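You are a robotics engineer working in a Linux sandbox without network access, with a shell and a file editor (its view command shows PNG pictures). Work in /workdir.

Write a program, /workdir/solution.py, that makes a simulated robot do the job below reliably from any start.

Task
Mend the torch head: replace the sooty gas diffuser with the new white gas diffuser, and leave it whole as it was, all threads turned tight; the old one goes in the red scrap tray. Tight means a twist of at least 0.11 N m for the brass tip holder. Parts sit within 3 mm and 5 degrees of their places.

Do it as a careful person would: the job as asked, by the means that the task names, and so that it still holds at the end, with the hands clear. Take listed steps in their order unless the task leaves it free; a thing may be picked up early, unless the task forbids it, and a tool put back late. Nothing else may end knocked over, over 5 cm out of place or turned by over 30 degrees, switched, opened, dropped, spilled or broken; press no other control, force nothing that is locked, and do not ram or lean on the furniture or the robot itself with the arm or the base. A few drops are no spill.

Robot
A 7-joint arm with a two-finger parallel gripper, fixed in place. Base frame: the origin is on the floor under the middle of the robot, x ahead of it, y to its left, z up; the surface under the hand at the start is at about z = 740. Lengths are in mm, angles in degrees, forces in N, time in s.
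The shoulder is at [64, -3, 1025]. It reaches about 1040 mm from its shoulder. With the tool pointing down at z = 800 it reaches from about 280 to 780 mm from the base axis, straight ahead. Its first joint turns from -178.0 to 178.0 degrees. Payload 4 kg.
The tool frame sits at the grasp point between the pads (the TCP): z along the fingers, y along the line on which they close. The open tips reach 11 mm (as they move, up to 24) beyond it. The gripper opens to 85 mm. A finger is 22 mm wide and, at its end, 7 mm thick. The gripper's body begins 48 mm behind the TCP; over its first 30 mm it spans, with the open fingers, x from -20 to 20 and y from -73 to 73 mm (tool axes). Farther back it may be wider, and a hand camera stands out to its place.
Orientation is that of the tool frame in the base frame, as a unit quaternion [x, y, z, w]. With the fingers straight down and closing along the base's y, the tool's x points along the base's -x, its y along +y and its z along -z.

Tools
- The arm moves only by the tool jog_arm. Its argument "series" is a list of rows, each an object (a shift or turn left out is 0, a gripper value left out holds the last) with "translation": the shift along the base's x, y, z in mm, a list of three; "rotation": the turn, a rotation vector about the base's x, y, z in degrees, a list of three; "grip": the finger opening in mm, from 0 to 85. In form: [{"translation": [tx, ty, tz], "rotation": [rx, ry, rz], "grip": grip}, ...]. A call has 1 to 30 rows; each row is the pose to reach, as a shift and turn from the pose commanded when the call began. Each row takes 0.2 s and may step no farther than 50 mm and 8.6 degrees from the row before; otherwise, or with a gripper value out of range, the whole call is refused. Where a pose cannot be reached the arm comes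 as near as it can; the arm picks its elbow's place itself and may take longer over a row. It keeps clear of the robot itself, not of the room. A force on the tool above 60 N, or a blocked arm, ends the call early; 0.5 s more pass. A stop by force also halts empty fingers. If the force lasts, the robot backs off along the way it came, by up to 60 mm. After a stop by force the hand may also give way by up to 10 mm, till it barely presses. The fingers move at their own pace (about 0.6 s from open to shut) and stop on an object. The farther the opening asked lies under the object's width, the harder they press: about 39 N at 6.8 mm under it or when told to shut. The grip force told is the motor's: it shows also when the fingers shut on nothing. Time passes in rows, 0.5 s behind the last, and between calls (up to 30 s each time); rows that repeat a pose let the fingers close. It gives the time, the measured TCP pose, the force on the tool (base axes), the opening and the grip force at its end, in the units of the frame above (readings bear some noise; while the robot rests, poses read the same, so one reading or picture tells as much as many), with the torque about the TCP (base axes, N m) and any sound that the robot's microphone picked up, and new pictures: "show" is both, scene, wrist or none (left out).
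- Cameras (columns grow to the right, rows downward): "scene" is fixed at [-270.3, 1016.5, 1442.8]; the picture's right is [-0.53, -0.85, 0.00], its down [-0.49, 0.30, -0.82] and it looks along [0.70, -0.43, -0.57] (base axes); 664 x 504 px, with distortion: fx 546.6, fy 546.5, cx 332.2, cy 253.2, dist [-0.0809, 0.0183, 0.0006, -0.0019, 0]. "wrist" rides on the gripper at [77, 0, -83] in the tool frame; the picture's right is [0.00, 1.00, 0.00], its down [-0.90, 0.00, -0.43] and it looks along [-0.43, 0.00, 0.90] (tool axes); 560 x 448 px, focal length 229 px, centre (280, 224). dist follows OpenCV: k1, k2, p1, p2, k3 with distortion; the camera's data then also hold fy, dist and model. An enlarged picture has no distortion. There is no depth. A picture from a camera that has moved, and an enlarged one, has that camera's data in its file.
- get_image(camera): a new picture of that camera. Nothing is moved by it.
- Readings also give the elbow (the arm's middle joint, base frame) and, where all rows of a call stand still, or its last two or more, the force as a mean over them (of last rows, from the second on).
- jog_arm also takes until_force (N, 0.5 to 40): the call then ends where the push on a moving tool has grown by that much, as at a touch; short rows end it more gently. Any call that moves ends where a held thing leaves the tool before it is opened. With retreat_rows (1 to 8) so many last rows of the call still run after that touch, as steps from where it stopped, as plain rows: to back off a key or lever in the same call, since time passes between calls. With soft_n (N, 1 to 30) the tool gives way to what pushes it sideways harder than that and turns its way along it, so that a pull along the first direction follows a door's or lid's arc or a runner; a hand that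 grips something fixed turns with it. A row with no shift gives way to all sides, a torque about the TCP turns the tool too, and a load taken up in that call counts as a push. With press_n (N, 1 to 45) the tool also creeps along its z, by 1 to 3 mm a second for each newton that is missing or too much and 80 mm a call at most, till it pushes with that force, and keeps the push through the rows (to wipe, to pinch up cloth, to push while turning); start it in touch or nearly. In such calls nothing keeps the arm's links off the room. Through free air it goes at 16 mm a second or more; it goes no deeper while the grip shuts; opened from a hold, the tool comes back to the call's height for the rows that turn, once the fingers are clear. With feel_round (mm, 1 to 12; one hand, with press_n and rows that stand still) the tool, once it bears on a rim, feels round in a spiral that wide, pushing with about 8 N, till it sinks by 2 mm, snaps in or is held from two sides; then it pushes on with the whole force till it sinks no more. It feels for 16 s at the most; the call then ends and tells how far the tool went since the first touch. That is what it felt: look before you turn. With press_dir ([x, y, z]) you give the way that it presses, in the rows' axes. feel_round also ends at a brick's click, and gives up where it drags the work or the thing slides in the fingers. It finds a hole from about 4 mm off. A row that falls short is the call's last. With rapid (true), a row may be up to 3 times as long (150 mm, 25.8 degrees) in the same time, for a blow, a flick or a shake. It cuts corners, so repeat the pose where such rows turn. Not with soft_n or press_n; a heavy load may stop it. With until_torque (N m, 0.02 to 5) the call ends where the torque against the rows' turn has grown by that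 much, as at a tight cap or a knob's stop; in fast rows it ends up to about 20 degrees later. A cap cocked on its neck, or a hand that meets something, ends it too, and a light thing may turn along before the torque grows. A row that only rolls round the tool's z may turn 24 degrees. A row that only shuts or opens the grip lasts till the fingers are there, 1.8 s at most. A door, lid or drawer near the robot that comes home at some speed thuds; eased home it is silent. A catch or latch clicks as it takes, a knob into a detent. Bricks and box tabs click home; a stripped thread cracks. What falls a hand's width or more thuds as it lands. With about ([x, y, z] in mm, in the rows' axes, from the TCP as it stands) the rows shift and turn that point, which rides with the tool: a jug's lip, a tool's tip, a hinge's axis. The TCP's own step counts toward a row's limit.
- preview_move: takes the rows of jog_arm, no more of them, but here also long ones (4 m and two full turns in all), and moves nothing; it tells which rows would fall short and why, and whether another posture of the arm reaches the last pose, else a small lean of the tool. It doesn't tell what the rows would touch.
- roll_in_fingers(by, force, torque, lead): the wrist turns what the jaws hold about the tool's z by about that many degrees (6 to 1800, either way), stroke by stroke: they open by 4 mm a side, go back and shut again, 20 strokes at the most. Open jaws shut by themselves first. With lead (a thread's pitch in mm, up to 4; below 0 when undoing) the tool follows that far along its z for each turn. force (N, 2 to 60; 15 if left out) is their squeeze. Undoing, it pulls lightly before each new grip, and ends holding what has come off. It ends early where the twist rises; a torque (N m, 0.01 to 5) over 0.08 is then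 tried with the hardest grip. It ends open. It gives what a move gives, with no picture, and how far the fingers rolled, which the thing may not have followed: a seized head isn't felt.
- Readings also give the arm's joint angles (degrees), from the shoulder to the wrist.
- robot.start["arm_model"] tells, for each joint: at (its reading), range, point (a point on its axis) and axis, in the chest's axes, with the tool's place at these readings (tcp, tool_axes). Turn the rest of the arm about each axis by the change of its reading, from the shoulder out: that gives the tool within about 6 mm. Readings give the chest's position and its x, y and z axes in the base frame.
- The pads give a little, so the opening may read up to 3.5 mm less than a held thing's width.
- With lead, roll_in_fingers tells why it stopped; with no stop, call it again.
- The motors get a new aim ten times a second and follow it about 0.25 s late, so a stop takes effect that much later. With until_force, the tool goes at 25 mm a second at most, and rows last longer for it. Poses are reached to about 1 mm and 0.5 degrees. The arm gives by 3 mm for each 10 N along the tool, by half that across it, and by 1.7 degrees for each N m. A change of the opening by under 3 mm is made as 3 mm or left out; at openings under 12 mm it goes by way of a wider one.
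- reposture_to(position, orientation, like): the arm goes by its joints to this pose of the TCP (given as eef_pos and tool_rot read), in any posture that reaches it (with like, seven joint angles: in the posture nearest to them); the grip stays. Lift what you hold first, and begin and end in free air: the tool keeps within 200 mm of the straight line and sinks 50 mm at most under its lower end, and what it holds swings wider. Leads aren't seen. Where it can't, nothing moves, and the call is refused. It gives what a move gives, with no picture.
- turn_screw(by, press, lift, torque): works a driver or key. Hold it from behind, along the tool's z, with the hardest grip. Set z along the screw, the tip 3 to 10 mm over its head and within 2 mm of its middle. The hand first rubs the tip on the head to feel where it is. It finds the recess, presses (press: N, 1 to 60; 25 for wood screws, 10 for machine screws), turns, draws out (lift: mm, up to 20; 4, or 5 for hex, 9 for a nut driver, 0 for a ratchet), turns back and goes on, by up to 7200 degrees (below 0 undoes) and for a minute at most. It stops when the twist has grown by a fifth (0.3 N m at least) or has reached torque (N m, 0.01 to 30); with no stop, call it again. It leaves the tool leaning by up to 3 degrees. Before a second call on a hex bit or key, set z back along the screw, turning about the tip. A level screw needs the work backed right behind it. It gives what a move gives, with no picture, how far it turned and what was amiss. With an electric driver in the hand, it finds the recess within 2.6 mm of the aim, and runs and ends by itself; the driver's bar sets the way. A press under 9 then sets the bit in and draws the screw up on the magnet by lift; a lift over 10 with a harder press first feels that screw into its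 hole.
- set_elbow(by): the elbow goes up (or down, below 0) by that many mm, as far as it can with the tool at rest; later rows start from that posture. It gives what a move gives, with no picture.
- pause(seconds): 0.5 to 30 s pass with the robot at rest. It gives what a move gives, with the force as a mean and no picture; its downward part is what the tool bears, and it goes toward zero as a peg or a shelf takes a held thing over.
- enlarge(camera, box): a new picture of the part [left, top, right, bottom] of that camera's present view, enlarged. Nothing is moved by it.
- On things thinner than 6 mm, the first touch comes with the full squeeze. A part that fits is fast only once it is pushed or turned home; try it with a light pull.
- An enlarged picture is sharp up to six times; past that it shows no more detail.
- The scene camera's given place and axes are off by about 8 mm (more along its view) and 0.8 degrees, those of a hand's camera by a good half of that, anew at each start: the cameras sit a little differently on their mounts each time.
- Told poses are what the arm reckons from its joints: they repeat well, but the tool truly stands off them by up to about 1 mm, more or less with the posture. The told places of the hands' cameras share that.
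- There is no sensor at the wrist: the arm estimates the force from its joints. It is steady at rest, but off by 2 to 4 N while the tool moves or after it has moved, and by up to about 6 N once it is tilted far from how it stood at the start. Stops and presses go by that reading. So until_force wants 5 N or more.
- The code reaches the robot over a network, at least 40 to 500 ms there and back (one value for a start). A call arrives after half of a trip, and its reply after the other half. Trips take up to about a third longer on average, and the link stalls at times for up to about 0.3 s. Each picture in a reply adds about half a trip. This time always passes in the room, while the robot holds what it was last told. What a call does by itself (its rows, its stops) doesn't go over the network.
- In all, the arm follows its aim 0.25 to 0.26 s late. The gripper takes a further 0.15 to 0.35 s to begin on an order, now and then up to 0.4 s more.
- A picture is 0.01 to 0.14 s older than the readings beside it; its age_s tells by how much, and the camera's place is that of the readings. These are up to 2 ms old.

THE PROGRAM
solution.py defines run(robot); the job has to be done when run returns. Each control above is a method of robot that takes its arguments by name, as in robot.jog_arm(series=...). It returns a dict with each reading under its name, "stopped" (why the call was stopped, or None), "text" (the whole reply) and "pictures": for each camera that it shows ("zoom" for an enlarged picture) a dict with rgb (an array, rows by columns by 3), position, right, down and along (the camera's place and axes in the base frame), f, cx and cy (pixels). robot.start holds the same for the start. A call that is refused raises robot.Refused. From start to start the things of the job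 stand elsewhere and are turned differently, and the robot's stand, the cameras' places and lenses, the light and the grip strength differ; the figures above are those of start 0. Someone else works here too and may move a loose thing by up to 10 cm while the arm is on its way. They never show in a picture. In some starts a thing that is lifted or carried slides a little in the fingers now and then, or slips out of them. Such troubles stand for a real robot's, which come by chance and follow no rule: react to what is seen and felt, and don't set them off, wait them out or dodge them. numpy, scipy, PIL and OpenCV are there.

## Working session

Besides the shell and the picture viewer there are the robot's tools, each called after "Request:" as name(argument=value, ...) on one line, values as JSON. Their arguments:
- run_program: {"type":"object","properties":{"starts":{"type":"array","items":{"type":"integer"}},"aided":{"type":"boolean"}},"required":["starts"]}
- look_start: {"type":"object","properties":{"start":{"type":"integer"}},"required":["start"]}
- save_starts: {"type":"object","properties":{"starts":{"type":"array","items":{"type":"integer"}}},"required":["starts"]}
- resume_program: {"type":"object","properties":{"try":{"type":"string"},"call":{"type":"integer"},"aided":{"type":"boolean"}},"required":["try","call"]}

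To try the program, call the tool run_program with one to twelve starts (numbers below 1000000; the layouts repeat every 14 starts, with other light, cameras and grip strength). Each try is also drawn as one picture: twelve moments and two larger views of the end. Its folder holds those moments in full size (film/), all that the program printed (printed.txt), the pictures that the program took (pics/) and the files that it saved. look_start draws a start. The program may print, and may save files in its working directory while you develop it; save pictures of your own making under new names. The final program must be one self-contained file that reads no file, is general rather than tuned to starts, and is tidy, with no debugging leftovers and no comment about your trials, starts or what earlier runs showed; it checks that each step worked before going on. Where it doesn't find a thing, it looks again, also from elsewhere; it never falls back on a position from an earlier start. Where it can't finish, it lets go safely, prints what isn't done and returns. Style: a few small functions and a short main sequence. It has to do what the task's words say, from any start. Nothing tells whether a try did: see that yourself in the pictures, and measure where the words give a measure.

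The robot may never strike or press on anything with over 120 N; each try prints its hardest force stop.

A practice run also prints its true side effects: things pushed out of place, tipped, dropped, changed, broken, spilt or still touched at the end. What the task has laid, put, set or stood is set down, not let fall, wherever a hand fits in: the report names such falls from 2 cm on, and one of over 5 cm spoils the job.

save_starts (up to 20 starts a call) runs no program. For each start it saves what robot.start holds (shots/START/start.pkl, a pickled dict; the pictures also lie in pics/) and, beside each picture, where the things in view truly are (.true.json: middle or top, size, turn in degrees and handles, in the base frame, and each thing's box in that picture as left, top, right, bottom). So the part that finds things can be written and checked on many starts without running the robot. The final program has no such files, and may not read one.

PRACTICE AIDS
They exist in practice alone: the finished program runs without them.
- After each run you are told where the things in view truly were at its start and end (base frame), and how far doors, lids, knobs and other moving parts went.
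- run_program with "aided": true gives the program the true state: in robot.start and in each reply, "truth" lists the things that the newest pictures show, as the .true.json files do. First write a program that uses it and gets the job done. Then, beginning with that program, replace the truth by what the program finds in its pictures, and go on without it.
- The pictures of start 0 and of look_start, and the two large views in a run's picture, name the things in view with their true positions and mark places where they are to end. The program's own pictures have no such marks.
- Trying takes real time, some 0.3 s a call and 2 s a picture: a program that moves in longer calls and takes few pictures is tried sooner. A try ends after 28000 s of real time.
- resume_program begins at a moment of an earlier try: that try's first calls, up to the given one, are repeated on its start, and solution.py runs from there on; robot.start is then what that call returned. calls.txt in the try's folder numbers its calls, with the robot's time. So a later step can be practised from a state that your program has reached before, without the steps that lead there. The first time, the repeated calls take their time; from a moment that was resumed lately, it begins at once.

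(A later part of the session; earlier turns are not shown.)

View /workdir/v/chk_036.png

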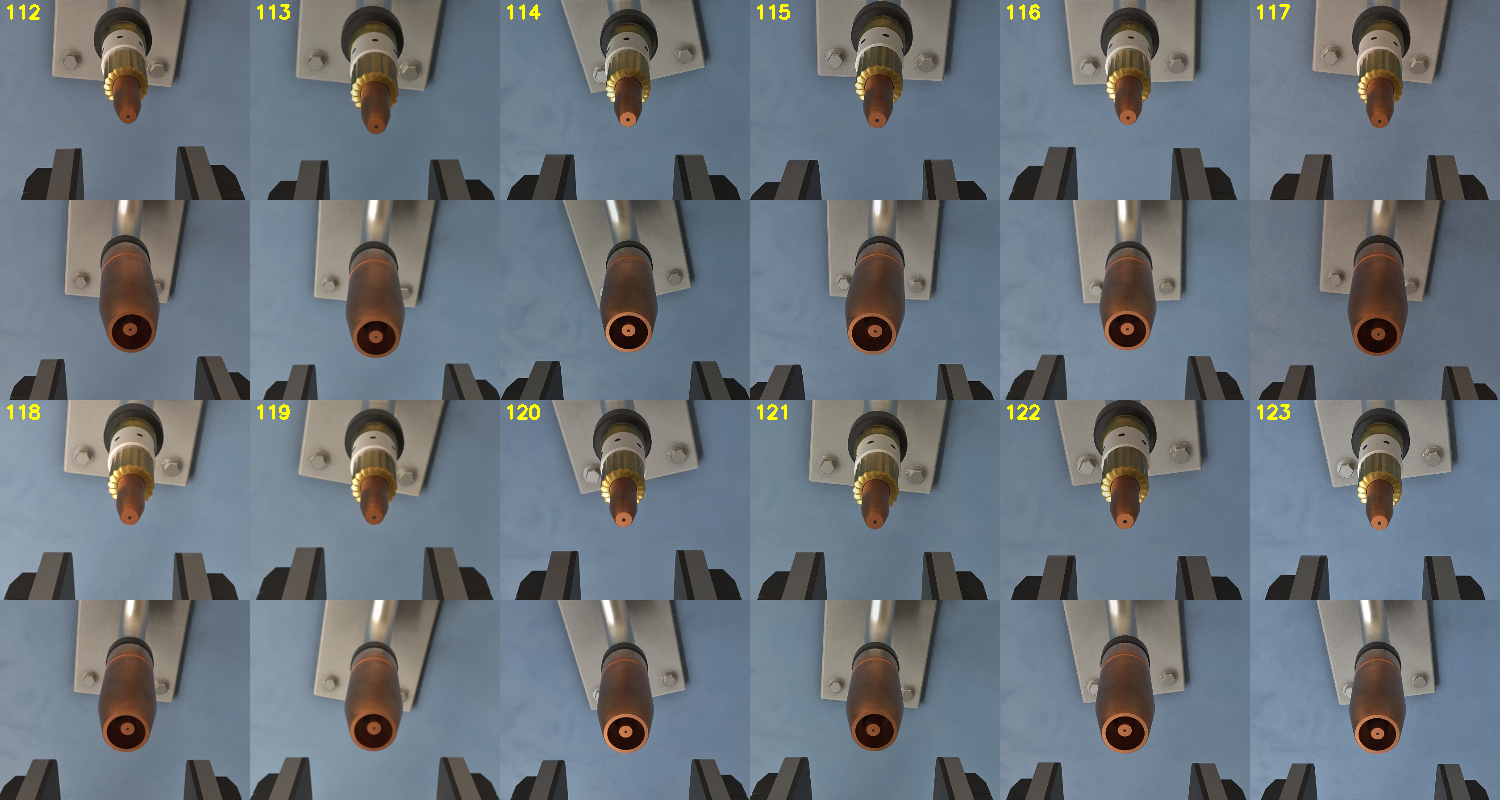

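View /workdir/runs/036_start115/film.png

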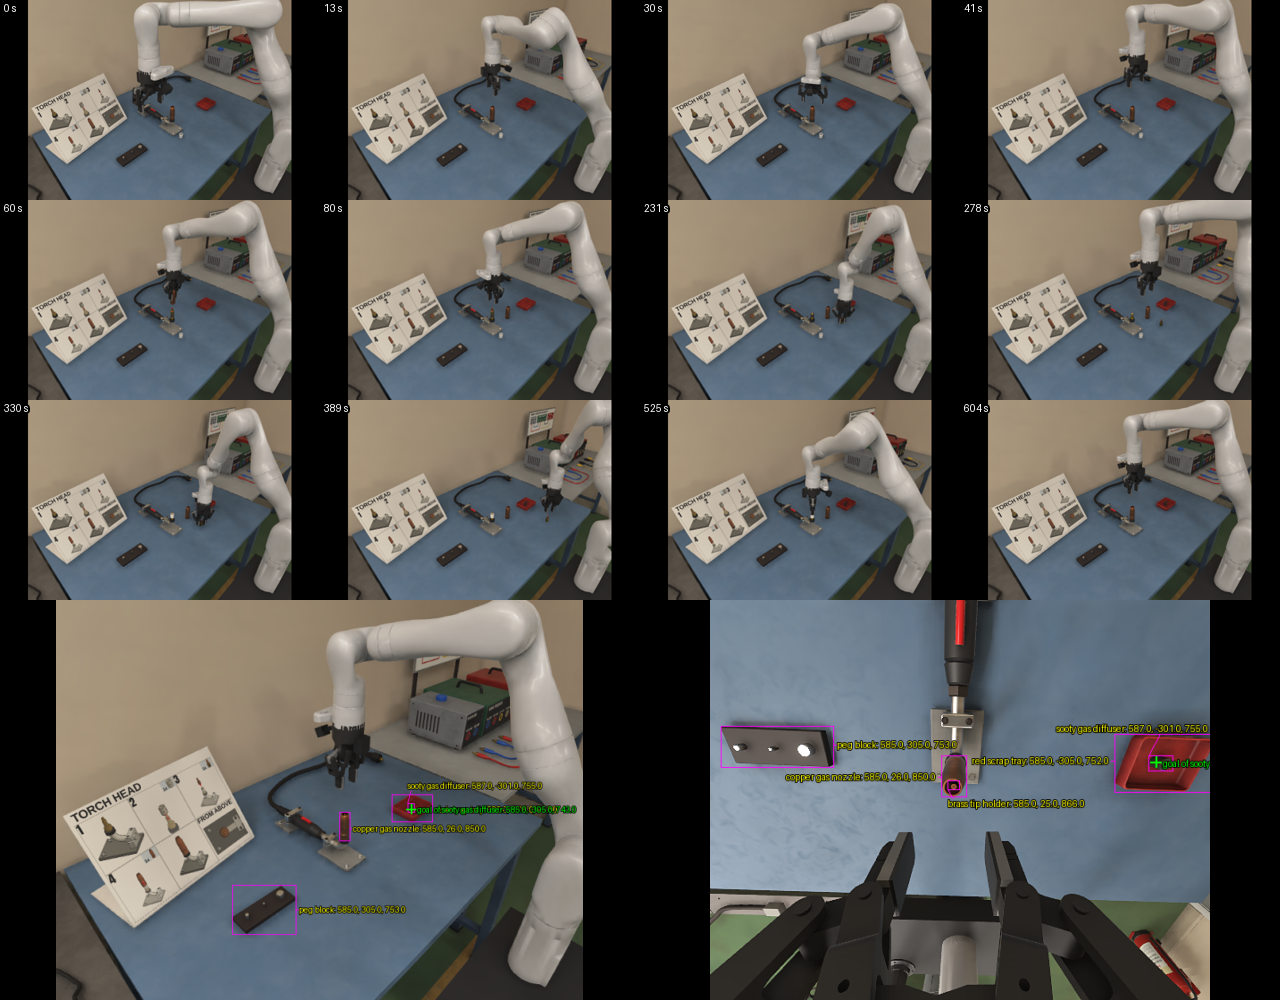

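View /workdir/runs/036_start117/film.png

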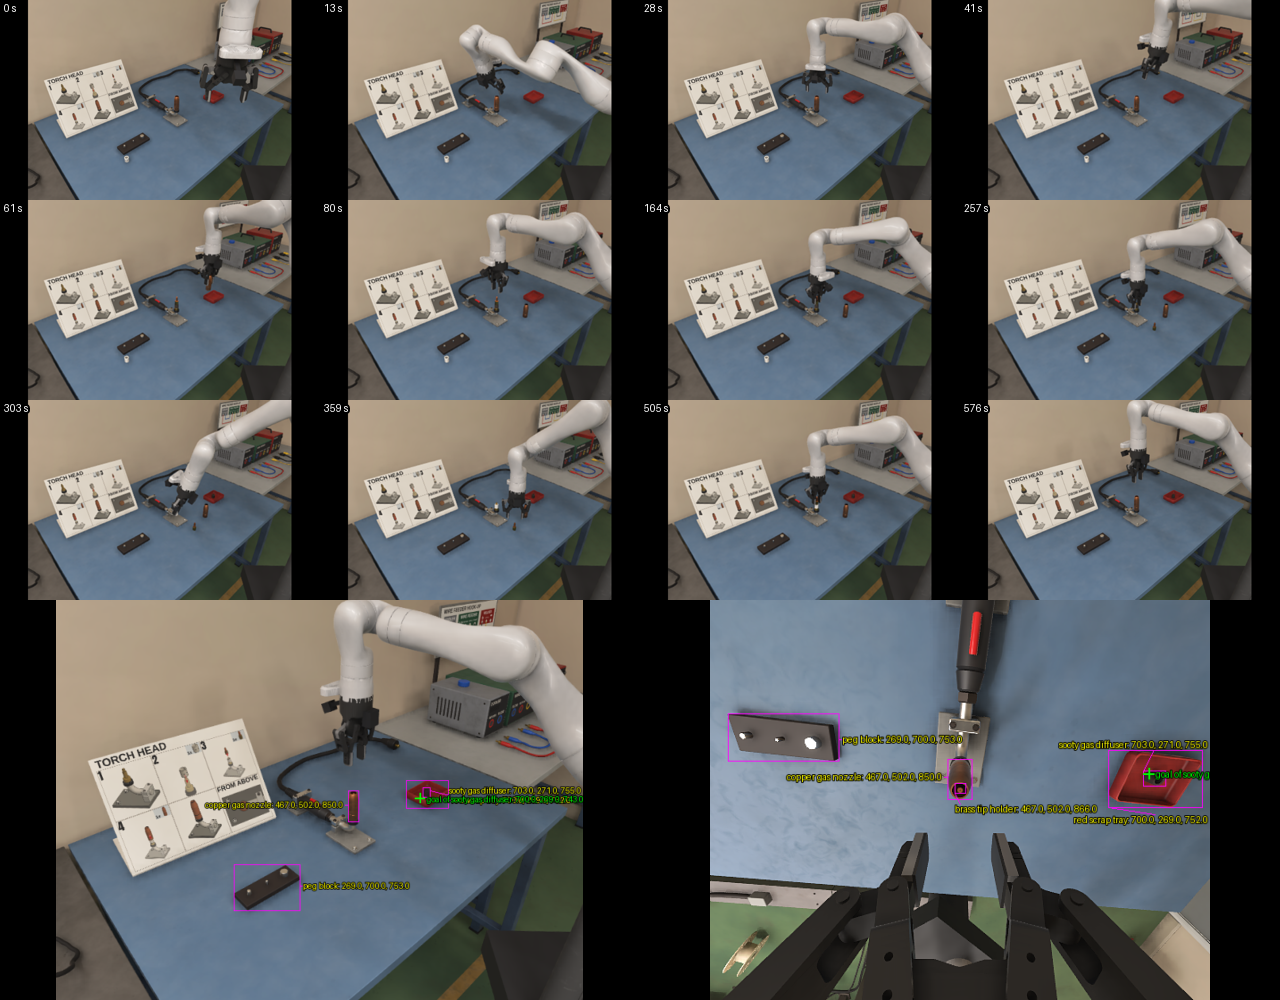

